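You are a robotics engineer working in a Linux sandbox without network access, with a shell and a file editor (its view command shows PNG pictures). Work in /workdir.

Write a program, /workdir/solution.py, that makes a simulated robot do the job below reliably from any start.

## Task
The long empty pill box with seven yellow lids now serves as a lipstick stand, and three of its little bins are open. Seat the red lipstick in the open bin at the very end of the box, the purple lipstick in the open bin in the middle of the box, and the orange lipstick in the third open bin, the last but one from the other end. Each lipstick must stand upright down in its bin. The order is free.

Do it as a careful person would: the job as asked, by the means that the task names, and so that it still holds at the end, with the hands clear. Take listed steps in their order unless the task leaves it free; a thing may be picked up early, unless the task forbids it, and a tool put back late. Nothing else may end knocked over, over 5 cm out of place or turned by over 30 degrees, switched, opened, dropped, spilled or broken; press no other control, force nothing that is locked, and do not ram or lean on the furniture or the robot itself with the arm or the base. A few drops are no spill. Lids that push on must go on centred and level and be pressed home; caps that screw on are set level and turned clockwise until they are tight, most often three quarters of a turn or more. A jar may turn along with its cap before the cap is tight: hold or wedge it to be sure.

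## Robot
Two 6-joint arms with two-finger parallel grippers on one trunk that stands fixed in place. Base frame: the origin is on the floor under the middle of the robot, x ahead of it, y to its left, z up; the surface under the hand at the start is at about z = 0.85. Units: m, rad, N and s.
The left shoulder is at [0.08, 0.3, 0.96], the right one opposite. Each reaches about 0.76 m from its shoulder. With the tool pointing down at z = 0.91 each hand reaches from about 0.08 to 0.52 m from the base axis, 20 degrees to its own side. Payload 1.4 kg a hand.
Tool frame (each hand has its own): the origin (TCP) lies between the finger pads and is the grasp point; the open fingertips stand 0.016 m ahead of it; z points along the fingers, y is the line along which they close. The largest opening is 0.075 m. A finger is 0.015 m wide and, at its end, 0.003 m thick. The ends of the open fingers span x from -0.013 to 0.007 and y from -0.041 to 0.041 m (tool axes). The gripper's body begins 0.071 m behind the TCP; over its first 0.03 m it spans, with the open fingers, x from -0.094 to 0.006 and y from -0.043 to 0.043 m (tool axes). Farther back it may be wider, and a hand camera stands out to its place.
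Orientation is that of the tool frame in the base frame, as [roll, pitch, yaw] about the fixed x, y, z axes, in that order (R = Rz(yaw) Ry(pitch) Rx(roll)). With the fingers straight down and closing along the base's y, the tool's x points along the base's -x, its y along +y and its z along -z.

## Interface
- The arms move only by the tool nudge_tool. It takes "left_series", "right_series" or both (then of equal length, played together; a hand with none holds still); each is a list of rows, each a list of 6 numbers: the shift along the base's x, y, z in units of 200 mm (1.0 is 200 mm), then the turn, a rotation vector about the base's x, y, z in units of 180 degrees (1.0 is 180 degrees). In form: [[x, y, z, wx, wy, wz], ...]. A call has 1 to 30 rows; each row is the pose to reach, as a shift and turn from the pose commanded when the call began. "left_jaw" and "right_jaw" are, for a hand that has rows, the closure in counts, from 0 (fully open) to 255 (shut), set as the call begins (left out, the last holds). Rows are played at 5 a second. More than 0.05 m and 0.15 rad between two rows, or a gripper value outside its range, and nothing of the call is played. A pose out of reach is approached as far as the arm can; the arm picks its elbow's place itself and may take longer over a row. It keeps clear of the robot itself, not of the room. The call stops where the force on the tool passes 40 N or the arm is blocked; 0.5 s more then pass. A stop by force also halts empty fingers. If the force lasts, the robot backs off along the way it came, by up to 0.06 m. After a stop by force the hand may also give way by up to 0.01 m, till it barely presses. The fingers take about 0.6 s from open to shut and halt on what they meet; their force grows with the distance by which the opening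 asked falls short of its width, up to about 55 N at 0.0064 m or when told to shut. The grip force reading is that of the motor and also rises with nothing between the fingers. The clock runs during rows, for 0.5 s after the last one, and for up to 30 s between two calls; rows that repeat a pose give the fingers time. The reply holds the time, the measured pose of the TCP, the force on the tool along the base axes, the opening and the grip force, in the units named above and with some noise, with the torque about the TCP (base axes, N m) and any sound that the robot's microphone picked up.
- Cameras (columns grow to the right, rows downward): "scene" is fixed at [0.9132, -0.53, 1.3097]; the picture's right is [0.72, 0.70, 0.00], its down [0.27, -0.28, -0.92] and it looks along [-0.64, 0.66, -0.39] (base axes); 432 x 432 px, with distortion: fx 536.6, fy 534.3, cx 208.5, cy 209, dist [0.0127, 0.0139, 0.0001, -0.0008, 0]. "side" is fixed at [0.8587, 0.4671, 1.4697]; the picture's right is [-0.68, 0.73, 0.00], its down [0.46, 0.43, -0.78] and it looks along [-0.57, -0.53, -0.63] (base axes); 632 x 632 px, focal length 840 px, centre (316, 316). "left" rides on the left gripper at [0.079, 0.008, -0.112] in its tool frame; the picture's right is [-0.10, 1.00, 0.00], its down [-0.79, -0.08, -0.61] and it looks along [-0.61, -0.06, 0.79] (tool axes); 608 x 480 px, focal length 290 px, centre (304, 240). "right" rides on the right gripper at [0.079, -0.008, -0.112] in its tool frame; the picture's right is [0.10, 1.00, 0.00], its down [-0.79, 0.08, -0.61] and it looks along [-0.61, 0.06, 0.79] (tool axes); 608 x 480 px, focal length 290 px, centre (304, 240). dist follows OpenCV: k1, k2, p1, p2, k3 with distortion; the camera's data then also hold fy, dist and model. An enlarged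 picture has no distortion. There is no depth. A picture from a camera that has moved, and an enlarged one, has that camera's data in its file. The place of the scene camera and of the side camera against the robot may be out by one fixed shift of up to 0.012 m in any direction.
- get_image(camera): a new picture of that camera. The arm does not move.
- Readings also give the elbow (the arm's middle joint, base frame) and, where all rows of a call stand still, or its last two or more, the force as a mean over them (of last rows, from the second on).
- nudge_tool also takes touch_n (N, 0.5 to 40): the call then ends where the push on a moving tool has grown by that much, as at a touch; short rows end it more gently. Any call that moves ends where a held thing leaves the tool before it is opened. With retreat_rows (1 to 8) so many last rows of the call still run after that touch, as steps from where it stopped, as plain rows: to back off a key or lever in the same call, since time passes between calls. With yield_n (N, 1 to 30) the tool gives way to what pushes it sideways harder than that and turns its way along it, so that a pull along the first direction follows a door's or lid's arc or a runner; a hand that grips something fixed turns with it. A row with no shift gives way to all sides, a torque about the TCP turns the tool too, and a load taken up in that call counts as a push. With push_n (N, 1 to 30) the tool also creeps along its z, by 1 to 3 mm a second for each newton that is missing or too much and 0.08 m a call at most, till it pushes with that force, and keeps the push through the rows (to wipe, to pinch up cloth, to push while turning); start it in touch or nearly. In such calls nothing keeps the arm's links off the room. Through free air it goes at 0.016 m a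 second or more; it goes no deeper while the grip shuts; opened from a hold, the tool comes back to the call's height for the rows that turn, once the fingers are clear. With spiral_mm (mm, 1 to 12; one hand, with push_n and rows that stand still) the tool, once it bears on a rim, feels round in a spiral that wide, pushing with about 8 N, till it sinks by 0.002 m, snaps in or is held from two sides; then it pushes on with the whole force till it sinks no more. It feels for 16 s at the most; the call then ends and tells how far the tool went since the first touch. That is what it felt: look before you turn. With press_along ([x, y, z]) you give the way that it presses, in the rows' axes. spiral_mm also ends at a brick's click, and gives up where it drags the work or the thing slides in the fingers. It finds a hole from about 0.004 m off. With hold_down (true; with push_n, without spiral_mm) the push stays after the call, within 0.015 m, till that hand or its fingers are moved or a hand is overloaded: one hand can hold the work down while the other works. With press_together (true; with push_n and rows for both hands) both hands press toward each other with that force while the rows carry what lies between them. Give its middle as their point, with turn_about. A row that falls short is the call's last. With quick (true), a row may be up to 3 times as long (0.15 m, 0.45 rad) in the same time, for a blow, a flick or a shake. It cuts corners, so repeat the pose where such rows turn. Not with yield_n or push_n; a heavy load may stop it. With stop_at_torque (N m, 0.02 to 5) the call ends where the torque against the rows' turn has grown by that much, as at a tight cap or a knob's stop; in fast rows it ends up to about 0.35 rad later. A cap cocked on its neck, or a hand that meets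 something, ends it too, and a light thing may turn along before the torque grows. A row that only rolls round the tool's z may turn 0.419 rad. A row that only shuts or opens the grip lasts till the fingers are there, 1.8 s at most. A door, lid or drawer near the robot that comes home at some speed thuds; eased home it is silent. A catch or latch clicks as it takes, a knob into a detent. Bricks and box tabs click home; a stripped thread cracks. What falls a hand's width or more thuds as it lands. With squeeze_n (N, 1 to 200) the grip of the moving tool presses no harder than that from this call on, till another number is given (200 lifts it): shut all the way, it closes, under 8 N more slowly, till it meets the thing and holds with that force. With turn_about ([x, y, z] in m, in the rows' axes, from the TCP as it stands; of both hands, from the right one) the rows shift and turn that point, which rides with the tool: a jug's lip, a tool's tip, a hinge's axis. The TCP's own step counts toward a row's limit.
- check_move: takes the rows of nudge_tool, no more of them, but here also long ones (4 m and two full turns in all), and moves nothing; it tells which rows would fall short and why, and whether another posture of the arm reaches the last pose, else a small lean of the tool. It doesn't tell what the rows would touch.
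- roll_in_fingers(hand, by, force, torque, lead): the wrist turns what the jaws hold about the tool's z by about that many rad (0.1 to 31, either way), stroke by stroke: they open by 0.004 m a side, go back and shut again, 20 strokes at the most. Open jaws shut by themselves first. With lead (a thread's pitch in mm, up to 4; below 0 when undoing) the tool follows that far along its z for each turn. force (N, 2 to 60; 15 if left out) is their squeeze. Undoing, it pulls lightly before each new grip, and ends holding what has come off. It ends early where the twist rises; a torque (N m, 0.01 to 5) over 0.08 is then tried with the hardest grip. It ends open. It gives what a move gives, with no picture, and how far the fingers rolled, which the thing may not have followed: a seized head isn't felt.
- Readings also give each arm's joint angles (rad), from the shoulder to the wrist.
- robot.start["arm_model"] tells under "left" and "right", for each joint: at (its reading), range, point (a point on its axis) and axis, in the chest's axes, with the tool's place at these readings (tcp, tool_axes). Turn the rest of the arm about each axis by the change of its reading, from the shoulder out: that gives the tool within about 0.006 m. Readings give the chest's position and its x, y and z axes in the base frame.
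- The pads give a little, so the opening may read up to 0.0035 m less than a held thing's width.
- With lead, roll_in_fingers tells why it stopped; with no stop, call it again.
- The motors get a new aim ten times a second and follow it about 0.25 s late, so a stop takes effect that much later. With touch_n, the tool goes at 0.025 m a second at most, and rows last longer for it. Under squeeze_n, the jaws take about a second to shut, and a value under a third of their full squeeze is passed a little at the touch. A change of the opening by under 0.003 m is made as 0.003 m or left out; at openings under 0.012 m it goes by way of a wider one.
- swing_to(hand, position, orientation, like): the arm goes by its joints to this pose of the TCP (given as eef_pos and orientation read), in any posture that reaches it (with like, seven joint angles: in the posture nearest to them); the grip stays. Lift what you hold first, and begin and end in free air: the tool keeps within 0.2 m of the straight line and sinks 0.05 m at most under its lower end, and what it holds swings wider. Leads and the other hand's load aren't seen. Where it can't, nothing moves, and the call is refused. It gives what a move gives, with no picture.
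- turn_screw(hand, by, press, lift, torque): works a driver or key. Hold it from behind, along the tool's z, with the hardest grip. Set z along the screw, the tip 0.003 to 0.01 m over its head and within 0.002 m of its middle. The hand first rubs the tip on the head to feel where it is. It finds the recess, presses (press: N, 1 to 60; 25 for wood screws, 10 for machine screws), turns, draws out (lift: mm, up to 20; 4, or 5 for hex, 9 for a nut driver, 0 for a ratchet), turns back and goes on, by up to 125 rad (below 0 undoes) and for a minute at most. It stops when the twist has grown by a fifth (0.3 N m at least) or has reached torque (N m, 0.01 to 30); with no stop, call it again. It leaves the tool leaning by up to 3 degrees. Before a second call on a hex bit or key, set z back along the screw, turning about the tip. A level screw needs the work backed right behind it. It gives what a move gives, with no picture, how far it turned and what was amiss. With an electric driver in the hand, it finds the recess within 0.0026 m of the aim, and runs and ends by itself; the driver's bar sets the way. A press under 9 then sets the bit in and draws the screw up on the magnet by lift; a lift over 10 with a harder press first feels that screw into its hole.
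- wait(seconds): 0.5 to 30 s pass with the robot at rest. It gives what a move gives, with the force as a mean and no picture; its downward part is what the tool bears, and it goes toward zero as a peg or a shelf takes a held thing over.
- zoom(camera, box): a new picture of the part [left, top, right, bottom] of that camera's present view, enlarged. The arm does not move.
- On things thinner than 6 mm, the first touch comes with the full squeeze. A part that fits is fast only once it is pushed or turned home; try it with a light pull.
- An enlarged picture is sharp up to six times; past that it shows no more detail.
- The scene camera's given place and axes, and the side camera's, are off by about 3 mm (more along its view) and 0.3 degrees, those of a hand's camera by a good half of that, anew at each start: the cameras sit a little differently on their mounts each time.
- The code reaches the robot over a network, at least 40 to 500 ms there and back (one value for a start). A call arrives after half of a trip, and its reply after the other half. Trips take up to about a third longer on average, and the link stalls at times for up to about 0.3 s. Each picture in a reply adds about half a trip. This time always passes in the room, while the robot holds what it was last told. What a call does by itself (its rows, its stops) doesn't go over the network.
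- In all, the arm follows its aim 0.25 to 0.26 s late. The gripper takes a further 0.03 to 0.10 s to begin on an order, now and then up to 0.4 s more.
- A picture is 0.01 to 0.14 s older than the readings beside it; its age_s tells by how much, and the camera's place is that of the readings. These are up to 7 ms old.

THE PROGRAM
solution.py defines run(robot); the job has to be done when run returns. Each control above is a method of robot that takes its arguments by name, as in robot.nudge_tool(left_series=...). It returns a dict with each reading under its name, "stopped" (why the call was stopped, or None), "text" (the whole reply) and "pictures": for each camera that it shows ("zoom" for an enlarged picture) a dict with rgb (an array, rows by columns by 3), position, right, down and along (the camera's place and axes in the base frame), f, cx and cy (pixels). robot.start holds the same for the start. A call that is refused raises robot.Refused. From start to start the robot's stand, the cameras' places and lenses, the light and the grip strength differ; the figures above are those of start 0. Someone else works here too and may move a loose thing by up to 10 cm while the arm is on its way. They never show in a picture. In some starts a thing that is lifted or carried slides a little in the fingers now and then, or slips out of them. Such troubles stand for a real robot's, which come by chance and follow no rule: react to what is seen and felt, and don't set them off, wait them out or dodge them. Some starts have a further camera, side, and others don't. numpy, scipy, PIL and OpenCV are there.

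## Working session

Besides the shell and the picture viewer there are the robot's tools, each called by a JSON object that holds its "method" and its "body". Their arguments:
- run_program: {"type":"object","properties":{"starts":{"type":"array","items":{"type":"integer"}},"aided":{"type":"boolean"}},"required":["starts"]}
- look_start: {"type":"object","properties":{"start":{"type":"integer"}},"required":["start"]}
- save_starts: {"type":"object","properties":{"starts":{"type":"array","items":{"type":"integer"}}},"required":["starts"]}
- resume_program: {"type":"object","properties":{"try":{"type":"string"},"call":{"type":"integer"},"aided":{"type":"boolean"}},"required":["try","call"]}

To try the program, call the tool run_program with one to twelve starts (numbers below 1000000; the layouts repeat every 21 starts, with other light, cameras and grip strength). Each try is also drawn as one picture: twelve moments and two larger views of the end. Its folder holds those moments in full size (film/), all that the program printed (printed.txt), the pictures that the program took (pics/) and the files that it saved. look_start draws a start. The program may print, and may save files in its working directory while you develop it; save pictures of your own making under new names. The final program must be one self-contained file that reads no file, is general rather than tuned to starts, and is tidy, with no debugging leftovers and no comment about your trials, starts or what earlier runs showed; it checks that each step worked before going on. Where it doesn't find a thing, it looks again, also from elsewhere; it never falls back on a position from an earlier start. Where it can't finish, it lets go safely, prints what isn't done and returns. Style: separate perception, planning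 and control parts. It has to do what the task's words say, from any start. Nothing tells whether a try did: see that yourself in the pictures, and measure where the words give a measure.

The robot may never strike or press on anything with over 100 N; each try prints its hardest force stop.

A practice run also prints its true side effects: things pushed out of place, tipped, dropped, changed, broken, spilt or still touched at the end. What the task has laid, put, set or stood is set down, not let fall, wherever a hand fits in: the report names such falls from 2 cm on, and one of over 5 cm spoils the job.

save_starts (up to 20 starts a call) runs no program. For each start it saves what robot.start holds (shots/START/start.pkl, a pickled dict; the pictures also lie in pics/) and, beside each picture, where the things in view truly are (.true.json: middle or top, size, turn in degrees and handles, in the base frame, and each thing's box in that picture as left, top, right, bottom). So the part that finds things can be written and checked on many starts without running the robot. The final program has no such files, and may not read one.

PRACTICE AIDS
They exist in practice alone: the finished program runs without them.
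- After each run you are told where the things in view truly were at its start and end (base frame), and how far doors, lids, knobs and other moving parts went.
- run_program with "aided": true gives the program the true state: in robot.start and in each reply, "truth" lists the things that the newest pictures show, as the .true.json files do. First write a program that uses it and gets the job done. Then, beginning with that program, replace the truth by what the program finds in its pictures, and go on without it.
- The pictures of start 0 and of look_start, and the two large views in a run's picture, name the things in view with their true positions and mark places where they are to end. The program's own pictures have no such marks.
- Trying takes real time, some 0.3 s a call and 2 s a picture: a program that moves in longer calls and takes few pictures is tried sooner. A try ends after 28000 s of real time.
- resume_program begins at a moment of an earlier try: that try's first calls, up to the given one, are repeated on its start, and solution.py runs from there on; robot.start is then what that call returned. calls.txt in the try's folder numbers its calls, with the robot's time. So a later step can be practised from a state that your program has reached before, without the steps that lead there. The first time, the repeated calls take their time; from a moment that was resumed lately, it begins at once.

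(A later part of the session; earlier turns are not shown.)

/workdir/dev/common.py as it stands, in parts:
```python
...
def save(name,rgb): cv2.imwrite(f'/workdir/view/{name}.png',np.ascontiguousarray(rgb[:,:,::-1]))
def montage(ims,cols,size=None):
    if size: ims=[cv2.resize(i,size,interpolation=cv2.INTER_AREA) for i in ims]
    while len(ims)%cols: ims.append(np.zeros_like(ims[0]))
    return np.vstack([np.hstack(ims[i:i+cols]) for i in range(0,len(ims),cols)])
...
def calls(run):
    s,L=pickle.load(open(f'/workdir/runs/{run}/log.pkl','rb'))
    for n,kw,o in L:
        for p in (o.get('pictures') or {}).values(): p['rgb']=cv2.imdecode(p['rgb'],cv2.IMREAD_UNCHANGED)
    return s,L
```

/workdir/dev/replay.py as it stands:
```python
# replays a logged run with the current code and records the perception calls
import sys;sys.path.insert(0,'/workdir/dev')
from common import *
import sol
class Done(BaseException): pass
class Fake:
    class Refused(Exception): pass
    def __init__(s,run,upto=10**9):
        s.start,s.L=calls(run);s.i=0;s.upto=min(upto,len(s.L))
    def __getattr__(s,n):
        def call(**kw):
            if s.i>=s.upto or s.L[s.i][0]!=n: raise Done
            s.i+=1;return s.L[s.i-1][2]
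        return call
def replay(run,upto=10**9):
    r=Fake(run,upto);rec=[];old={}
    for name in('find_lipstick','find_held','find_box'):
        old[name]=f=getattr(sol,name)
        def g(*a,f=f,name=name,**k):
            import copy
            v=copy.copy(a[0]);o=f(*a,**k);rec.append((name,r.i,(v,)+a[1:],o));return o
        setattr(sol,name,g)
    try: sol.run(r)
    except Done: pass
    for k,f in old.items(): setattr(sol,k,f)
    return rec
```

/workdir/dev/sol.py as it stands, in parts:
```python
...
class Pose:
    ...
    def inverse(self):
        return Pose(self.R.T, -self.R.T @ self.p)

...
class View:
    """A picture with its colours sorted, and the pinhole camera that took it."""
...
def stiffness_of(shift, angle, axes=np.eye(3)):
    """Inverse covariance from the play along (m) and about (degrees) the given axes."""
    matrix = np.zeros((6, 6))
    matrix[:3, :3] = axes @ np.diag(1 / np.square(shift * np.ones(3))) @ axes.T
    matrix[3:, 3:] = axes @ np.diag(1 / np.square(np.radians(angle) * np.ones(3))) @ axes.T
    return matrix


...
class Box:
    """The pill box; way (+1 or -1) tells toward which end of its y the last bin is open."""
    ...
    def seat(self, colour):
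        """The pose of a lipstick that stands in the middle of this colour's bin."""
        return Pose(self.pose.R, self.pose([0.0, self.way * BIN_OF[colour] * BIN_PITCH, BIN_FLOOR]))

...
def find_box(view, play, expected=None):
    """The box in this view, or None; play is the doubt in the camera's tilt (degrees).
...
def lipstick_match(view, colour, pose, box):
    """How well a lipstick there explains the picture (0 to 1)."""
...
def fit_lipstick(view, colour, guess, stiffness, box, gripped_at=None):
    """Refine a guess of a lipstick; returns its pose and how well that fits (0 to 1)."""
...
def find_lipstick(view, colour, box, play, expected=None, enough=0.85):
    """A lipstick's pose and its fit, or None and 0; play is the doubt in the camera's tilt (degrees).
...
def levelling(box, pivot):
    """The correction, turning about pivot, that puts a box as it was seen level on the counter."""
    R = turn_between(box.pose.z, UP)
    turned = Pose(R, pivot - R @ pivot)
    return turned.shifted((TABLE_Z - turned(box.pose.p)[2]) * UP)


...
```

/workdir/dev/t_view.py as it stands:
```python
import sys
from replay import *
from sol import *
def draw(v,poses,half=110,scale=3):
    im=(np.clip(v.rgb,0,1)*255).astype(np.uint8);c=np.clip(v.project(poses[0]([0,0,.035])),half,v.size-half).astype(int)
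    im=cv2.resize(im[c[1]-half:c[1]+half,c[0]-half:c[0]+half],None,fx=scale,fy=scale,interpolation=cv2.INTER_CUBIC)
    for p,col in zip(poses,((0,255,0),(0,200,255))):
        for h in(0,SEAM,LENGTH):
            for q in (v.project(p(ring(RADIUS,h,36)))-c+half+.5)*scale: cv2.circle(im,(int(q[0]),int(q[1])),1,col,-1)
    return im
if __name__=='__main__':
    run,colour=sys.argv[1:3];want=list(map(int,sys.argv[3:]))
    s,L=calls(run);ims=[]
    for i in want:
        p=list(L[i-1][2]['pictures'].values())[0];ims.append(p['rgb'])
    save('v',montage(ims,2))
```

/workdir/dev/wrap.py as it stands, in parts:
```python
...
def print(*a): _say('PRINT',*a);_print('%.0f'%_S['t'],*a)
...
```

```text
truly, at the start (base frame, m): red lipstick middle [0.48, 0.17, 0.882], turned -90.0 degrees; monday cell of the morning pill box top [0.58, 0.145, 0.853], turned -90.0 degrees; purple lipstick middle [0.48, 0.05, 0.882], turned -90.0 degrees; thursday cell of the morning pill box top [0.58, 0.05, 0.853], turned -90.0 degrees; orange lipstick middle [0.48, -0.07, 0.882], turned -90.0 degrees; saturday cell of the morning pill box top [0.58, -0.013, 0.853], turned -90.0 degrees; lipstick cap middle [0.48, 0.17, 0.899], turned -90.0 degrees; lipstick cap middle [0.48, -0.07, 0.899], turned -90.0 degrees; oils drawer middle [0.571, 0.364, 0.716], slid to 0.0 (shut 0.0, open 0.312); tuesday lid of the morning pill box middle [0.577, 0.114, 0.872], turned to -0.0 degrees (shut 0.0, open 115.0); lipstick cap middle [0.48, 0.05, 0.899], turned -90.0 degrees; monday lid of the morning pill box middle [0.611, 0.145, 0.892], turned to 115.0 degrees (shut 0.0, open 115.0); monday lid of the evening pill box middle [0.466, -0.555, 0.872], turned to -0.0 degrees (shut 0.0, open 115.0);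 cuticle pusher middle [0.655, 0.348, 0.854], turned -86.0 degrees; wednesday lid of the morning pill box middle [0.577, 0.082, 0.872], turned to -0.0 degrees (shut 0.0, open 115.0); calcium tablet middle [0.658, -0.417, 0.857], turned -90.0 degrees
truly, at the end (base frame, m): red lipstick middle [0.579, 0.145, 0.885], turned -73.0 degrees; monday cell of the morning pill box top [0.58, 0.145, 0.853], turned -90.0 degrees; purple lipstick middle [0.578, 0.052, 0.885], turned -86.0 degrees; thursday cell of the morning pill box top [0.58, 0.05, 0.853], turned -90.0 degrees; orange lipstick middle [0.583, -0.013, 0.885], turned -108.0 degrees; saturday cell of the morning pill box top [0.58, -0.013, 0.853], turned -90.0 degrees; lipstick cap middle [0.579, 0.145, 0.902], turned -73.0 degrees; monday lid of the morning pill box middle [0.611, 0.145, 0.892], turned to 115.0 degrees (shut 0.0, open 115.0); tuesday lid of the morning pill box middle [0.577, 0.114, 0.872], turned to -0.0 degrees (shut 0.0, open 115.0); cuticle pusher middle [0.655, 0.348, 0.854], turned -86.0 degrees; wednesday lid of the morning pill box middle [0.577, 0.082, 0.872], turned to -0.0 degrees (shut 0.0, open 115.0); lipstick cap middle [0.578, 0.052, 0.902], turned -86.0 degrees; monday lid of the evening pill box middle [0.466, -0.555, 0.872], turned to -0.0 degrees (shut 0.0, open 115.0); rechargeable battery middle [0.672, -0.209, 0.857], turned 80.0 degrees; sunday lid of the morning pill box middle [0.577, -0.045, 0.872], turned to -0.0 degrees (shut 0.0, open 115.0); rechargeable battery middle [0.688, -0.241, 0.857], turned -70.0 degrees
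truly, parts that move: oils drawer slides from 0 (shut) to 312 (open) mm: 0 at the start, 0 to 0 on the way, 0 at the end; tuesday lid of the morning pill box turns from 0 (shut) to 115 (open) degrees: -0 at the start, -0 to -0 on the way, -0 at the end; monday lid of the morning pill box turns from 0 (shut) to 115 (open) degrees: 115 at the start, 115 to 115 on the way, 115 at the end; monday lid of the evening pill box turns from 0 (shut) to 115 (open) degrees: -0 at the start, -0 to -0 on the way, -0 at the end; wednesday lid of the morning pill box turns from 0 (shut) to 115 (open) degrees: -0 at the start, -0 to -0 on the way, -0 at the end; tuesday lid of the evening pill box turns from 0 (shut) to 115 (open) degrees: -0 at the start, -0 to -0 on the way, -0 at the end; thursday lid of the morning pill box turns from 0 (shut) to 115 (open) degrees: 115 at the start, 115 to 115 on the way, 115 at the end; friday lid of the morning pill box turns from 0 (shut) to 115 (open) degrees: -0 at the start, -0 to -0 on the way, -0 at the end
164 All three lipsticks stand in their bins.

start 76: the program ran to its end; ended at 180 s after 81 calls; force stops 0; side effects: none; picture: runs/020_start76/film.png
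truly, at the start (base frame, m): red lipstick middle [0.53, 0.12, 0.882], turned -90.0 degrees; monday cell of the morning pill box top [0.63, 0.095, 0.853], turned -90.0 degrees; purple lipstick middle [0.53, 0.0, 0.882], turned -90.0 degrees; thursday cell of the morning pill box top [0.63, 0.0, 0.853], turned -90.0 degrees; orange lipstick middle [0.53, -0.12, 0.882], turned -90.0 degrees; saturday cell of the morning pill box top [0.63, -0.063, 0.853], turned -90.0 degrees; lipstick cap middle [0.53, 0.12, 0.899], turned -90.0 degrees; lipstick cap middle [0.53, -0.12, 0.899], turned -90.0 degrees; oils drawer middle [0.621, 0.314, 0.716], slid to 0.0 (shut 0.0, open 0.312); sunday lid of the morning pill box middle [0.627, -0.095, 0.872], turned to -0.0 degrees (shut 0.0, open 115.0); cuticle pusher middle [0.705, 0.298, 0.854], turned -86.0 degrees; battery drawer middle [0.621, -0.164, 0.716], slid to 0.0 (shut 0.0, open 0.312); lipstick cap middle [0.53, 0.0, 0.899], turned -90.0 degrees; rechargeable battery middle [0.722, -0.259, 0.857], turned 80.0 degrees; tuesday lid of the morning pill box middle [0.627, 0.064, 0.872], turned to -0.0 degrees (shut 0.0, open 115.0); monday lid of the morning pill box middle [0.661, 0.095, 0.892], turned to 115.0 degrees (shut 0.0, open 115.0)
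truly, at the end (base frame, m): red lipstick middle [0.628, 0.098, 0.885], turned -80.0 degrees; monday cell of the morning pill box top [0.63, 0.095, 0.853], turned -90.0 degrees; purple lipstick middle [0.63, -0.001, 0.885], turned -101.0 degrees; thursday cell of the morning pill box top [0.63, 0.0, 0.853], turned -90.0 degrees; orange lipstick middle [0.63, -0.064, 0.885], turned -109.0 degrees; saturday cell of the morning pill box top [0.63, -0.063, 0.853], turned -90.0 degrees; lipstick cap middle [0.628, 0.098, 0.902], turned -80.0 degrees; sunday lid of the morning pill box middle [0.627, -0.095, 0.872], turned to -0.0 degrees (shut 0.0, open 115.0); lipstick cap middle [0.63, -0.064, 0.902], turned -109.0 degrees; cuticle pusher middle [0.705, 0.298, 0.854], turned -86.0 degrees; monday lid of the morning pill box middle [0.661, 0.095, 0.892], turned to 115.0 degrees (shut 0.0, open 115.0); tuesday lid of the morning pill box middle [0.627, 0.063, 0.872], turned to -0.0 degrees (shut 0.0, open 115.0); rechargeable battery middle [0.722, -0.259, 0.857], turned 80.0 degrees; saturday lid of the morning pill box middle [0.661, -0.063, 0.892], turned to 115.0 degrees (shut 0.0, open 115.0); rechargeable battery middle [0.722, -0.199, 0.857], turned -82.0 degrees; rechargeable battery middle [0.738, -0.291, 0.857], turned -70.0 degrees
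truly, parts that move: oils drawer slides from 0 (shut) to 312 (open) mm: 0 at the start, 0 to 0 on the way, 0 at the end; sunday lid of the morning pill box turns from 0 (shut) to 115 (open) degrees: -0 at the start, -0 to -0 on the way, -0 at the end; battery drawer slides from 0 (shut) to 312 (open) mm: 0 at the start, 0 to 0 on the way, 0 at the end; tuesday lid of the morning pill box turns from 0 (shut) to 115 (open) degrees: -0 at the start, -0 to -0 on the way, -0 at the end; monday lid of the morning pill box turns from 0 (shut) to 115 (open) degrees: 115 at the start, 115 to 115 on the way, 115 at the end; saturday lid of the morning pill box turns from 0 (shut) to 115 (open) degrees: 115 at the start, 115 to 115 on the way, 115 at the end; monday lid of the evening pill box turns from 0 (shut) to 115 (open) degrees: -0 at the start, -0 to -0 on the way, -0 at the end; wednesday lid of the morning pill box turns from 0 (shut) to 115 (open) degrees: -0 at the start, -0 to -0 on the way, -0 at the end
180 All three lipsticks stand in their bins.

start 77: the program ran to its end; ended at 166 s after 75 calls; force stops 0; side effects: none; picture: runs/020_start77/film.png
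truly, at the start (base frame, m): red lipstick middle [0.48, 0.12, 0.882], turned -90.0 degrees; monday cell of the morning pill box top [0.58, 0.095, 0.853], turned -90.0 degrees; purple lipstick middle [0.48, 0.0, 0.882], turned -90.0 degrees; thursday cell of the morning pill box top [0.58, 0.0, 0.853], turned -90.0 degrees; orange lipstick middle [0.48, -0.12, 0.882], turned -90.0 degrees; saturday cell of the morning pill box top [0.58, -0.063, 0.853], turned -90.0 degrees; lipstick cap middle [0.48, 0.12, 0.899], turned -90.0 degrees; lipstick cap middle [0.48, -0.12, 0.899], turned -90.0 degrees; oils drawer middle [0.571, 0.314, 0.716], slid to 0.0 (shut 0.0, open 0.312); sunday lid of the morning pill box middle [0.577, -0.095, 0.872], turned to -0.0 degrees (shut 0.0, open 115.0); rechargeable battery middle [0.672, -0.259, 0.857], turned 80.0 degrees; battery drawer middle [0.571, -0.164, 0.716], slid to 0.0 (shut 0.0, open 0.312); rechargeable battery middle [0.688, -0.291, 0.857], turned -70.0 degrees; rechargeable battery middle [0.672, -0.199, 0.857], turned -82.0 degrees; monday lid of the morning pill box middle [0.611, 0.095, 0.892], turned to 115.0 degrees (shut 0.0, open 115.0); tuesday lid of the morning pill box middle [0.577, 0.064, 0.872], turned to -0.0 degrees (shut 0.0, open 115.0)
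truly, at the end (base frame, m): red lipstick middle [0.58, 0.097, 0.885], turned -80.0 degrees; monday cell of the morning pill box top [0.58, 0.095, 0.853], turned -90.0 degrees; purple lipstick middle [0.583, 0.002, 0.885], turned -103.0 degrees; thursday cell of the morning pill box top [0.58, 0.0, 0.853], turned -90.0 degrees; orange lipstick middle [0.58, -0.063, 0.885], turned -108.0 degrees; saturday cell of the morning pill box top [0.58, -0.063, 0.853], turned -90.0 degrees; lipstick cap middle [0.58, 0.097, 0.902], turned -80.0 degrees; sunday lid of the morning pill box middle [0.577, -0.095, 0.872], turned to -0.0 degrees (shut 0.0, open 115.0); lipstick cap middle [0.58, -0.063, 0.902], turned -108.0 degrees; cuticle pusher middle [0.655, 0.298, 0.854], turned -86.0 degrees; rechargeable battery middle [0.672, -0.259, 0.857], turned 80.0 degrees; monday lid of the morning pill box middle [0.611, 0.095, 0.892], turned to 115.0 degrees (shut 0.0, open 115.0); rechargeable battery middle [0.672, -0.199, 0.857], turned -82.0 degrees; rechargeable battery middle [0.688, -0.291, 0.857], turned -70.0 degrees; tuesday lid of the morning pill box middle [0.577, 0.063, 0.872], turned to -0.0 degrees (shut 0.0, open 115.0); saturday lid of the morning pill box middle [0.611, -0.063, 0.892], turned to 115.0 degrees (shut 0.0, open 115.0)
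truly, parts that move: oils drawer slides from 0 (shut) to 312 (open) mm: 0 at the start, 0 to 0 on the way, 0 at the end; sunday lid of the morning pill box turns from 0 (shut) to 115 (open) degrees: -0 at the start, -0 to -0 on the way, -0 at the end; battery drawer slides from 0 (shut) to 312 (open) mm: 0 at the start, 0 to 0 on the way, 0 at the end; monday lid of the morning pill box turns from 0 (shut) to 115 (open) degrees: 115 at the start, 115 to 115 on the way, 115 at the end; tuesday lid of the morning pill box turns from 0 (shut) to 115 (open) degrees: -0 at the start, -0 to -0 on the way, -0 at the end; monday lid of the evening pill box turns from 0 (shut) to 115 (open) degrees: -0 at the start, -0 to -0 on the way, -0 at the end; saturday lid of the morning pill box turns from 0 (shut) to 115 (open) degrees: 115 at the start, 115 to 115 on the way, 115 at the end; wednesday lid of the morning pill box turns from 0 (shut) to 115 (open) degrees: -0 at the start, -0 to -0 on the way, -0 at the end
166 All three lipsticks stand in their bins.

start 78: the program ran to its end; ended at 247 s after 106 calls; force stops 0; side effects: none; picture: runs/020_start78/film.png
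truly, at the start (base frame, m): red lipstick middle [0.53, 0.12, 0.882], turned -90.0 degrees; monday cell of the morning pill box top [0.63, 0.095, 0.853], turned -90.0 degrees; purple lipstick middle [0.53, 0.0, 0.882], turned -90.0 degrees; thursday cell of the morning pill box top [0.63, 0.0, 0.853], turned -90.0 degrees; orange lipstick middle [0.53, -0.12, 0.882], turned -90.0 degrees; saturday cell of the morning pill box top [0.63, -0.063, 0.853], turned -90.0 degrees; lipstick cap middle [0.53, 0.12, 0.899], turned -90.0 degrees; lipstick cap middle [0.53, -0.12, 0.899], turned -90.0 degrees; oils drawer middle [0.621, 0.314, 0.716], slid to 0.0 (shut 0.0, open 0.312); cuticle pusher middle [0.705, 0.298, 0.854], turned -86.0 degrees; sunday lid of the morning pill box middle [0.627, -0.095, 0.872], turned to -0.0 degrees (shut 0.0, open 115.0); battery drawer middle [0.621, -0.164, 0.716], slid to 0.0 (shut 0.0, open 0.312); monday lid of the evening pill box middle [0.516, -0.605, 0.872], turned to -0.0 degrees (shut 0.0, open 115.0); rechargeable battery middle [0.722, -0.259, 0.857], turned 80.0 degrees; lipstick cap middle [0.53, 0.0, 0.899], turned -90.0 degrees; tuesday lid of the morning pill box middle [0.627, 0.064, 0.872], turned to -0.0 degrees (shut 0.0, open 115.0)
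truly, at the end (base frame, m): red lipstick middle [0.63, 0.095, 0.885], turned -92.0 degrees; monday cell of the morning pill box top [0.63, 0.095, 0.853], turned -90.0 degrees; purple lipstick middle [0.629, 0.001, 0.885], turned -80.0 degrees; thursday cell of the morning pill box top [0.63, 0.0, 0.853], turned -90.0 degrees; orange lipstick middle [0.631, -0.062, 0.885], turned -101.0 degrees; saturday cell of the morning pill box top [0.63, -0.063, 0.853], turned -90.0 degrees; lipstick cap middle [0.63, 0.095, 0.902], turned -92.0 degrees; monday lid of the morning pill box middle [0.661, 0.095, 0.892], turned to 115.0 degrees (shut 0.0, open 115.0); tuesday lid of the morning pill box middle [0.627, 0.064, 0.872], turned to -0.0 degrees (shut 0.0, open 115.0); sunday lid of the morning pill box middle [0.627, -0.095, 0.872], turned to -0.0 degrees (shut 0.0, open 115.0); cuticle pusher middle [0.705, 0.298, 0.854], turned -86.0 degrees; lipstick cap middle [0.631, -0.062, 0.902], turned -101.0 degrees; monday lid of the evening pill box middle [0.516, -0.605, 0.872], turned to -0.0 degrees (shut 0.0, open 115.0); rechargeable battery middle [0.722, -0.259, 0.857], turned 80.0 degrees; wednesday lid of the morning pill box middle [0.627, 0.032, 0.872], turned to -0.0 degrees (shut 0.0, open 115.0); rechargeable battery middle [0.738, -0.291, 0.857], turned -70.0 degrees
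truly, parts that move: oils drawer slides from 0 (shut) to 312 (open) mm: 0 at the start, 0 to 0 on the way, 0 at the end; sunday lid of the morning pill box turns from 0 (shut) to 115 (open) degrees: -0 at the start, -0 to -0 on the way, -0 at the end; battery drawer slides from 0 (shut) to 312 (open) mm: 0 at the start, 0 to 0 on the way, 0 at the end; monday lid of the evening pill box turns from 0 (shut) to 115 (open) degrees: -0 at the start, -0 to -0 on the way, -0 at the end; tuesday lid of the morning pill box turns from 0 (shut) to 115 (open) degrees: -0 at the start, -0 to -0 on the way, -0 at the end; monday lid of the morning pill box turns from 0 (shut) to 115 (open) degrees: 115 at the start, 115 to 115 on the way, 115 at the end; saturday lid of the morning pill box turns from 0 (shut) to 115 (open) degrees: 115 at the start, 115 to 115 on the way, 115 at the end; wednesday lid of the morning pill box turns from 0 (shut) to 115 (open) degrees: -0 at the start, -0 to -0 on the way, -0 at the end
187 Looking afresh: not seen seated: orange.
214 Looking afresh: not seen seated: orange.
247 All three lipsticks stand in their bins.

start 79: the program ran to its end; ended at 185 s after 103 calls; force stops 0; side effects: none; picture: runs/020_start79/film.png
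truly, at the start (base frame, m): red lipstick middle [0.48, 0.12, 0.882], turned -90.0 degrees; monday cell of the morning pill box top [0.58, 0.095, 0.853], turned -90.0 degrees; purple lipstick middle [0.48, 0.0, 0.882], turned -90.0 degrees; thursday cell of the morning pill box top [0.58, 0.0, 0.853], turned -90.0 degrees; orange lipstick middle [0.48, -0.12, 0.882], turned -90.0 degrees; saturday cell of the morning pill box top [0.58, -0.063, 0.853], turned -90.0 degrees; lipstick cap middle [0.48, -0.12, 0.899], turned -90.0 degrees; lipstick cap middle [0.48, 0.12, 0.899], turned -90.0 degrees; cuticle pusher middle [0.655, 0.298, 0.854], turned -86.0 degrees; sunday lid of the morning pill box middle [0.577, -0.095, 0.872], turned to -0.0 degrees (shut 0.0, open 115.0); battery drawer middle [0.571, -0.164, 0.716], slid to 0.0 (shut 0.0, open 0.312); monday lid of the morning pill box middle [0.611, 0.095, 0.892], turned to 115.0 degrees (shut 0.0, open 115.0); tuesday lid of the morning pill box middle [0.577, 0.064, 0.872], turned to -0.0 degrees (shut 0.0, open 115.0); lipstick cap middle [0.48, 0.0, 0.899], turned -90.0 degrees; monday lid of the evening pill box middle [0.466, -0.605, 0.872], turned to -0.0 degrees (shut 0.0, open 115.0); saturday lid of the morning pill box middle [0.611, -0.063, 0.892], turned to 115.0 degrees (shut 0.0, open 115.0)
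truly, at the end (base frame, m): red lipstick middle [0.58, 0.096, 0.885], turned -78.0 degrees; monday cell of the morning pill box top [0.58, 0.095, 0.853], turned -90.0 degrees; purple lipstick middle [0.582, -0.001, 0.885], turned -112.0 degrees; thursday cell of the morning pill box top [0.58, 0.0, 0.853], turned -90.0 degrees; orange lipstick middle [0.582, -0.063, 0.885], turned -102.0 degrees; saturday cell of the morning pill box top [0.58, -0.063, 0.853], turned -90.0 degrees; lipstick cap middle [0.58, 0.096, 0.902], turned -78.0 degrees; sunday lid of the morning pill box middle [0.577, -0.095, 0.872], turned to -0.0 degrees (shut 0.0, open 115.0); cuticle pusher middle [0.655, 0.298, 0.854], turned -86.0 degrees; lipstick cap middle [0.582, -0.063, 0.902], turned -102.0 degrees; rechargeable battery middle [0.672, -0.259, 0.857], turned 80.0 degrees; monday lid of the morning pill box middle [0.611, 0.095, 0.892], turned to 115.0 degrees (shut 0.0, open 115.0); rechargeable battery middle [0.672, -0.199, 0.857], turned -82.0 degrees; saturday lid of the morning pill box middle [0.611, -0.063, 0.892], turned to 115.0 degrees (shut 0.0, open 115.0); tuesday lid of the morning pill box middle [0.577, 0.064, 0.872], turned to -0.0 degrees (shut 0.0, open 115.0); rechargeable battery middle [0.688, -0.291, 0.857], turned -70.0 degrees
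truly, parts that move: sunday lid of the morning pill box turns from 0 (shut) to 115 (open) degrees: -0 at the start, -0 to -0 on the way, -0 at the end; battery drawer slides from 0 (shut) to 312 (open) mm: 0 at the start, 0 to 0 on the way, 0 at the end; monday lid of the morning pill box turns from 0 (shut) to 115 (open) degrees: 115 at the start, 115 to 115 on the way, 115 at the end; tuesday lid of the morning pill box turns from 0 (shut) to 115 (open) degrees: -0 at the start, -0 to -0 on the way, -0 at the end; monday lid of the evening pill box turns from 0 (shut) to 115 (open) degrees: -0 at the start, -0 to -0 on the way, -0 at the end; saturday lid of the morning pill box turns from 0 (shut) to 115 (open) degrees: 115 at the start, 115 to 115 on the way, 115 at the end; friday lid of the morning pill box turns from 0 (shut) to 115 (open) degrees: -0 at the start, -0 to -0 on the way, -0 at the end; wednesday lid of the morning pill box turns from 0 (shut) to 115 (open) degrees: -0 at the start, -0 to -0 on the way, -0 at the end
185 All three lipsticks stand in their bins.

start 80: the program ran to its end; ended at 165 s after 83 calls; force stops 0; side effects: none; picture: runs/020_start80/film.png
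truly, at the start (base frame, m): red lipstick middle [0.53, 0.12, 0.882], turned -90.0 degrees; monday cell of the morning pill box top [0.63, 0.095, 0.853], turned -90.0 degrees; purple lipstick middle [0.53, 0.0, 0.882], turned -90.0 degrees; thursday cell of the morning pill box top [0.63, 0.0, 0.853], turned -90.0 degrees; orange lipstick middle [0.53, -0.12, 0.882], turned -90.0 degrees; saturday cell of the morning pill box top [0.63, -0.063, 0.853], turned -90.0 degrees; lipstick cap middle [0.53, 0.12, 0.899], turned -90.0 degrees; lipstick cap middle [0.53, -0.12, 0.899], turned -90.0 degrees; oils drawer middle [0.621, 0.314, 0.716], slid to 0.0 (shut 0.0, open 0.312); cuticle pusher middle [0.705, 0.298, 0.854], turned -86.0 degrees; sunday lid of the morning pill box middle [0.627, -0.095, 0.872], turned to -0.0 degrees (shut 0.0, open 115.0); battery drawer middle [0.621, -0.164, 0.716], slid to 0.0 (shut 0.0, open 0.312); monday lid of the evening pill box middle [0.516, -0.605, 0.872], turned to -0.0 degrees (shut 0.0, open 115.0); lipstick cap middle [0.53, 0.0, 0.899], turned -90.0 degrees; tuesday lid of the morning pill box middle [0.627, 0.064, 0.872], turned to -0.0 degrees (shut 0.0, open 115.0); monday lid of the morning pill box middle [0.661, 0.095, 0.892], turned to 115.0 degrees (shut 0.0, open 115.0)
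truly, at the end (base frame, m): red lipstick middle [0.628, 0.096, 0.885], turned -80.0 degrees; monday cell of the morning pill box top [0.63, 0.095, 0.853], turned -90.0 degrees; purple lipstick middle [0.631, -0.001, 0.885], turned -80.0 degrees; thursday cell of the morning pill box top [0.63, 0.0, 0.853], turned -90.0 degrees; orange lipstick middle [0.632, -0.063, 0.885], turned -101.0 degrees; saturday cell of the morning pill box top [0.63, -0.063, 0.853], turned -90.0 degrees; lipstick cap middle [0.628, 0.096, 0.902], turned -80.0 degrees; sunday lid of the morning pill box middle [0.627, -0.095, 0.872], turned to -0.0 degrees (shut 0.0, open 115.0); lipstick cap middle [0.632, -0.063, 0.902], turned -101.0 degrees; cuticle pusher middle [0.705, 0.298, 0.854], turned -86.0 degrees; monday lid of the morning pill box middle [0.661, 0.095, 0.892], turned to 115.0 degrees (shut 0.0, open 115.0); rechargeable battery middle [0.722, -0.259, 0.857], turned 80.0 degrees; tuesday lid of the morning pill box middle [0.627, 0.063, 0.872], turned to -0.0 degrees (shut 0.0, open 115.0); saturday lid of the morning pill box middle [0.661, -0.063, 0.892], turned to 115.0 degrees (shut 0.0, open 115.0); rechargeable battery middle [0.722, -0.199, 0.857], turned -82.0 degrees; friday lid of the morning pill box middle [0.627, -0.032, 0.872], turned to -0.0 degrees (shut 0.0, open 115.0)
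truly, parts that move: oils drawer slides from 0 (shut) to 312 (open) mm: 0 at the start, 0 to 0 on the way, 0 at the end; sunday lid of the morning pill box turns from 0 (shut) to 115 (open) degrees: -0 at the start, -0 to -0 on the way, -0 at the end; battery drawer slides from 0 (shut) to 312 (open) mm: 0 at the start, 0 to 0 on the way, 0 at the end; monday lid of the evening pill box turns from 0 (shut) to 115 (open) degrees: -0 at the start, -0 to -0 on the way, -0 at the end; tuesday lid of the morning pill box turns from 0 (shut) to 115 (open) degrees: -0 at the start, -0 to -0 on the way, -0 at the end; monday lid of the morning pill box turns from 0 (shut) to 115 (open) degrees: 115 at the start, 115 to 115 on the way, 115 at the end; saturday lid of the morning pill box turns from 0 (shut) to 115 (open) degrees: 115 at the start, 115 to 115 on the way, 115 at the end; friday lid of the morning pill box turns from 0 (shut) to 115 (open) degrees: -0 at the start, -0 to -0 on the way, -0 at the end
165 All three lipsticks stand in their bins.
```

```bash
cd /workdir; awk '/INSPECT/{f=1} f' runs/020_start78/trace.txt | grep -E "orange|PRINT| box" | cut -c1-120; for s in 71 79; do echo == $s; grep -E "PICK|PUT|held|sunk" runs/020_start$s/trace.txt | cut -c1-120; done
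```

```text
 175.3 #81   box ('[636.3 8.1 847.9]', '[0.4 0.4 -1.1]', '0.88')
 175.3 #81   lip orange ('[642.9 -60.3 846.6]', '[11.5 -5.7 55.8]', '0.93')
 186.7 #84   box ('[621.2 11.8 849.6]', '[-0.5 0.5 -0.5]', '0.92')
 186.7 #84   lip orange ('[626.2 -50.0 846.6]', '[12.3 3.2 55.9]', '0.87')
 186.7 #84 PRINT Looking afresh: not seen seated: orange.
 194.5 #87   box ('[623.6 20.1 837.1]', '[-0.0 -0.0 -0.5]', '0.79')
 194.5 #87   lip orange ('[623.7 -41.4 853.0]', '[0.0 -0.0 57.3]', '0.92')
 194.5 #88   box ('[633.2 4.2 843.6]', '[0.1 0.2 0.1]', '0.84')
 194.5 #88   lip orange ('[623.7 -42.4 853.0]', '[0.0 0.0 57.3]', '0.64')
 194.5 #89   box ('[635.3 10.1 848.1]', '[1.1 -1.5 -1.2]', '0.86')
 194.5 #89   lip orange ('[626.4 -46.5 853.0]', '[0.1 0.1 57.3]', '0.90')
 194.5 #90   box ('[626.6 16.2 845.2]', '[0.2 -0.4 -0.1]', '0.90')
 194.5 #90   lip orange ('[626.0 -39.6 853.0]', '[0.2 -0.1 57.3]', '0.95')
 194.5 #90   noted orange [623.3 -42.4 853.0] [-0.0 0.0 1.0]
 202.8 #92   box ('[624.3 16.8 850.8]', '[-1.2 1.6 -0.5]', '0.90')
 202.8 #92   lip orange ('[633.4 -47.5 846.0]', '[13.4 -8.1 55.1]', '0.93')
 214.2 #95   box ('[618.1 17.8 856.7]', '[-0.1 0.5 -0.8]', '0.91')
 214.2 #95   lip orange ('[621.8 -45.1 845.9]', '[15.5 3.1 55.1]', '0.90')
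 214.2 #95 PRINT Looking afresh: not seen seated: orange.
 220.6 #97   box ('[623.6 19.9 837.1]', '[-0.0 -0.0 -0.5]', '0.78')
 220.6 #97   lip orange ('[623.5 -41.1 853.0]', '[0.0 -0.0 57.3]', '0.91')
 220.6 #98   box ('[633.2 4.4 843.9]', '[0.1 0.2 0.1]', '0.85')
 220.6 #98   lip orange ('[623.7 -42.6 853.0]', '[0.0 0.0 57.3]', '0.66')
 220.6 #99   box ('[629.4 24.0 847.1]', '[1.1 -1.6 -0.9]', '0.86')
 220.6 #99   lip orange ('[626.9 -47.0 853.0]', '[0.2 0.0 57.3]', '0.92')
 220.6 #100   box ('[624.7 20.4 844.7]', '[0.1 -0.3 -0.5]', '0.89')
 220.6 #100   lip orange ('[626.0 -39.7 853.0]', '[0.1 -0.1 57.3]', '0.98')
 220.6 #100   noted orange [623.6 -42.0 853.0] [-0.0 -0.0 1.0]
 228.9 #102   box ('[623.1 16.2 852.2]', '[-1.1 1.5 -0.3]', '0.88')
 228.9 #102   lip orange ('[620.6 -41.3 850.8]', '[18.9 -10.1 53.1]', '0.96')
 240.3 #105   box ('[618.4 18.2 856.4]', '[-0.1 0.2 -0.9]', '0.93')
 240.3 #105   lip orange ('[620.7 -44.2 852.8]', '[-0.1 0.4 57.3]', '0.99')
 246.9 #106 PRINT All three lipsticks stand in their bins.
== 71
  11.7 #6 PICK red left lean 45 th 45 az -10 at [479.4 118.1 850.0] ax [0.0 -0.0 1.0] op 0.050 sc 3.49
  35.3 #16   held red ('[483.2 124.7 890.5]', '[0.0 -0.7 57.3]', 'slid', '[-3.2 1.3 -1.2]', '0.8')
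  35.3 #16 PUT red left lean 46 th 46 az -1 at [581.8 99.5 853.0] ax [-0.0 0.0 1.0] op 0.050 sc 3.48
  39.4 #18   held red ('[580.4 101.1 898.3]', '[0.8 -0.9 57.3]', 'slid', '[-0.4 0.0 0.0]', '0.6')
  40.8 #20   held red ('[582.6 102.2 896.9]', '[0.8 -1.1 57.3]', 'slid', '[0.1 0.1 0.2]', '0.2')
  46.4 #24 sunk [585.4 101.5 908.2] to 906.8
  46.4 #25   held red ('[582.0 102.7 854.0]', '[0.7 -0.8 57.3]', 'slid', '[-0.0 0.5 -0.0]', '0.2')
  52.6 #28 PICK purple left lean 55 th 55 az -20 at [481.5 5.7 850.0] ax [-0.0 -0.0 1.0] op 0.050 sc 3.45
  73.5 #39   held purple ('[485.4 5.4 890.9]', '[-0.3 1.9 57.3]', 'slid', '[-1.2 -0.0 -0.8]', '2.1')
  73.5 #39 PUT purple left lean 54 th 54 az 1 at [586.7 4.7 853.0] ax [0.0 -0.0 1.0] op 0.050 sc 3.44
  77.9 #41   held purple ('[585.8 5.7 897.4]', '[-1.2 -0.5 57.3]', 'slid', '[0.4 0.3 0.0]', '0.9')
  83.5 #45 sunk [589.8 3.8 908.5] to 906.8
  83.5 #46   held purple ('[585.1 3.7 854.1]', '[-0.4 0.6 57.3]', 'slid', '[-0.5 -1.0 -0.2]', '1.3')
  89.7 #49 PICK orange right lean 45 th 45 az 10 at [484.8 -114.9 850.0] ax [-0.0 0.0 1.0] op 0.050 sc 3.48
 116.6 #60   held orange ('[475.1 -108.0 891.3]', '[0.7 0.3 57.3]', 'slid', '[-2.3 0.2 -1.5]', '1.1')
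 116.6 #60 PUT orange right lean 46 th 46 az 1 at [578.5 -52.3 853.0] ax [-0.0 -0.0 1.0] op 0.050 sc 3.45
 120.8 #62   held orange ('[576.7 -52.9 897.8]', '[0.4 0.3 57.3]', 'slid', '[-0.5 -0.2 0.0]', '0.2')
 122.4 #64   held orange ('[575.0 -47.5 896.9]', '[0.3 -0.5 57.3]', 'slid', '[-0.1 0.1 0.2]', '0.7')
 128.0 #68 sunk [577.2 -49.2 908.7] to 907.3
 128.0 #69   held orange ('[574.0 -47.2 854.4]', '[0.6 0.6 57.3]', 'slid', '[-1.0 0.2 0.2]', '1.1')
 134.2 #72 PICK purple left lean 55 th 47 az -18 at [574.8 15.9 849.9] ax [0.2 0.1 1.0] op 0.050 sc 3.30
 161.1 #85   held purple ('[583.7 5.0 894.2]', '[-0.6 0.4 57.3]', 'slid', '[0.0 -1.8 0.7]', '1.5')
 161.1 #85 PUT purple left lean 54 th 54 az -0 at [585.9 5.9 853.0] ax [0.0 -0.0 1.0] op 0.050 sc 3.44
 163.7 #87   held purple ('[586.2 6.6 897.1]', '[-0.8 0.4 57.3]', 'slid', '[0.1 -0.1 0.7]', '0.5')
 165.1 #89   held purple ('[584.9 3.2 897.4]', '[-1.3 0.5 57.3]', 'slid', '[-0.0 -0.0 -0.5]', '0.4')
 170.6 #93 sunk [586.7 3.0 904.9] to 903.6
 170.6 #94   held purple ('[584.2 2.1 853.9]', '[-0.4 0.4 57.3]', 'slid', '[-0.4 -0.6 0.1]', '0.9')
== 79
  11.4 #6 PICK red left lean 45 th 45 az -10 at [476.0 113.0 850.0] ax [-0.0 -0.0 1.0] op 0.050 sc 3.48
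  37.0 #16   held red ('[480.3 103.2 890.7]', '[0.4 -1.0 57.3]', 'slid', '[-1.7 0.2 -2.0]', '1.4')
  37.0 #16 PUT red left lean 46 th 46 az -1 at [578.9 81.3 853.0] ax [0.0 0.0 1.0] op 0.050 sc 3.47
  41.1 #18   held red ('[576.9 81.4 900.5]', '[0.6 -0.1 57.3]', 'slid', '[-0.1 0.4 0.0]', '0.3')
  42.5 #20   held red ('[577.0 82.6 894.7]', '[1.4 -0.7 57.3]', 'slid', '[-0.4 -0.1 -0.2]', '0.4')
  42.5 #21   held red ('[577.0 82.6 894.8]', '[1.5 -0.7 57.3]', 'slid', '[-0.0 -0.0 0.0]', '0.1')
  42.5 #22   held red ('[576.9 82.8 894.8]', '[1.6 -1.0 57.3]', 'slid', '[-0.1 0.2 0.0]', '0.3')
  46.3 #25   held red ('[580.5 81.9 896.2]', '[-0.3 0.1 57.3]', 'slid', '[0.1 -0.4 -0.1]', '0.6')
  52.2 #29 sunk [581.4 83.6 910.2] to 908.2
  52.2 #30   held red ('[580.7 82.1 855.4]', '[-0.4 0.1 57.3]', 'slid', '[0.2 0.2 0.0]', '0.2')
  58.7 #33 PICK purple right lean 50 th 50 az 20 at [478.6 -14.1 850.0] ax [-0.0 -0.0 1.0] op 0.050 sc 3.46
  90.0 #49   held purple ('[475.7 -2.0 891.6]', '[-0.1 -0.7 57.3]', 'slid', '[1.2 0.1 -0.8]', '1.0')
  90.0 #49 PUT purple right lean 49 th 49 az 0 at [578.2 -0.6 853.0] ax [-0.0 0.0 1.0] op 0.050 sc 3.44
  94.8 #51   held purple ('[577.4 -0.5 900.7]', '[-0.7 -0.1 57.3]', 'slid', '[-0.1 -0.2 0.5]', '0.4')
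  97.7 #54   held purple ('[578.7 -5.2 897.2]', '[0.2 -0.6 57.3]', 'slid', '[-0.0 0.4 -0.4]', '0.4')
 103.7 #58 sunk [580.4 -5.8 907.6] to 906.2
 103.7 #59   held purple ('[578.4 -4.5 853.9]', '[0.7 -0.3 57.3]', 'slid', '[-0.8 0.3 -0.1]', '0.7')
 110.1 #62 PICK orange right lean 45 th 45 az 10 at [478.8 -135.4 850.0] ax [0.0 0.0 1.0] op 0.050 sc 3.49
 135.6 #76   held orange ('[477.5 -123.5 892.1]', '[1.0 2.1 57.3]', 'slid', '[-2.2 -0.2 -1.2]', '2.1')
 135.6 #76 PUT orange right lean 46 th 46 az 3 at [579.8 -64.8 853.0] ax [0.0 -0.0 1.0] op 0.050 sc 3.47
 139.9 #78   held orange ('[578.2 -64.5 896.3]', '[0.2 -0.4 57.3]', 'slid', '[-0.6 0.2 -0.0]', '0.5')
 142.6 #81   held orange ('[578.6 -65.0 896.3]', '[0.3 -0.5 57.3]', 'slid', '[-0.2 0.3 -0.0]', '0.1')
 145.3 #84   held orange ('[574.4 -68.4 889.8]', '[1.3 0.1 57.3]', 'slid', '[0.0 -0.1 -0.3]', '0.1')
 147.2 #86   held orange ('[580.3 -67.1 897.5]', '[-0.7 -0.4 57.3]', 'slid', '[0.0 0.3 0.1]', '0.3')
 154.2 #91 sunk [581.6 -68.5 908.0] to 908.9
 154.2 #92   held orange ('[579.9 -67.9 853.2]', '[-0.4 -0.0 57.3]', 'slid', '[-1.1 -0.4 0.3]', '0.6')
```

```bash
cd /workdir/dev; grep -E "lip purple" ../runs/020_start71/trace.txt | sed -n '6,14p' | cut -c1-110; cat > t_insp.py <<'E'
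from replay import *
from sol import *
from t_view import draw
ims=[]
for run,c,ids in (('020_start78','orange',(81,84,102)),('020_start71','purple',(49,))):
  s,L=calls(run)
  for i in ids:
    p=list(L[i-1][2]['pictures'].values())[0];v=View(p);b=find_box(v,4.)
    k=levelling(b,v.camera.p);v.camera=k@v.camera;b=Box(k@b.pose,b.way)
    q,f=fit_lipstick(v,c,b.seat(c),stiffness_of([.05,.05,.0003],[.8,.8,30]),b)
    q2,f2=find_lipstick(v,c,b,.8)
    print(i,c,b.seat(c).inverse()(q.p),round(f,2),round(lipstick_match(v,c,q,b),2),q2.p,q2.z,round(f2,2))
    m=(np.dstack([v.colours[k] for k in(c,'dull','dull')])).astype(np.float32)
    ims.append(draw(v,[q,q2],half=65,scale=3));v.rgb=m;ims.append(draw(v,[q,q2],half=65,scale=3))
save('v',montage(ims,4))
E
python t_insp.py
```

```text
  35.3 #16   lip purple ('[481.5 5.7 849.8]', '[0.2 -0.5 57.3]', '0.89')
  59.5 #31   lip purple ('[484.9 3.9 848.6]', '[0.9 -0.9 57.3]', '0.95')
  63.7 #34   lip purple ('[487.6 5.2 847.8]', '[-0.0 -0.4 57.3]', '0.99')
  66.5 #36   lip purple ('[485.8 5.2 847.8]', '[-0.3 -0.3 57.3]', '0.99')
  89.7 #49   lip purple ('[584.4 2.2 849.8]', '[11.4 0.5 56.2]', '0.93')
 102.9 #53   lip purple ('[580.2 14.2 849.9]', '[9.8 5.1 56.2]', '0.97')
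 116.6 #60   lip purple ('[579.7 12.6 849.9]', '[10.0 5.5 56.2]', '0.90')
 146.8 #76   lip purple ('[585.2 0.7 852.5]', '[-0.1 0.8 57.3]', '0.94')
 150.1 #78   lip purple ('[586.0 0.6 852.0]', '[-0.4 -0.4 57.3]', '0.95')
81 orange [ 0.0037 -0.0007 -0.0001] 0.85 1.0 [ 0.6372 -0.0673  0.8464] [ 0.219  -0.1097  0.9695] 0.92
84 orange [ 0.0028  0.001  -0.0001] 0.97 1.0 [ 0.6363 -0.0642  0.8529] [-0.0021  0.0027  1.    ] 0.96
102 orange [ 0.0029 -0.0007 -0.0001] 0.81 0.93 [ 0.6331 -0.0651  0.8529] [0.003  0.0024 1.    ] 0.79
49 purple [ 0.0011 -0.0014 -0.    ] 0.81 1.0 [0.5854 0.0003 0.8493] [0.2324 0.0062 0.9726] 0.91
```

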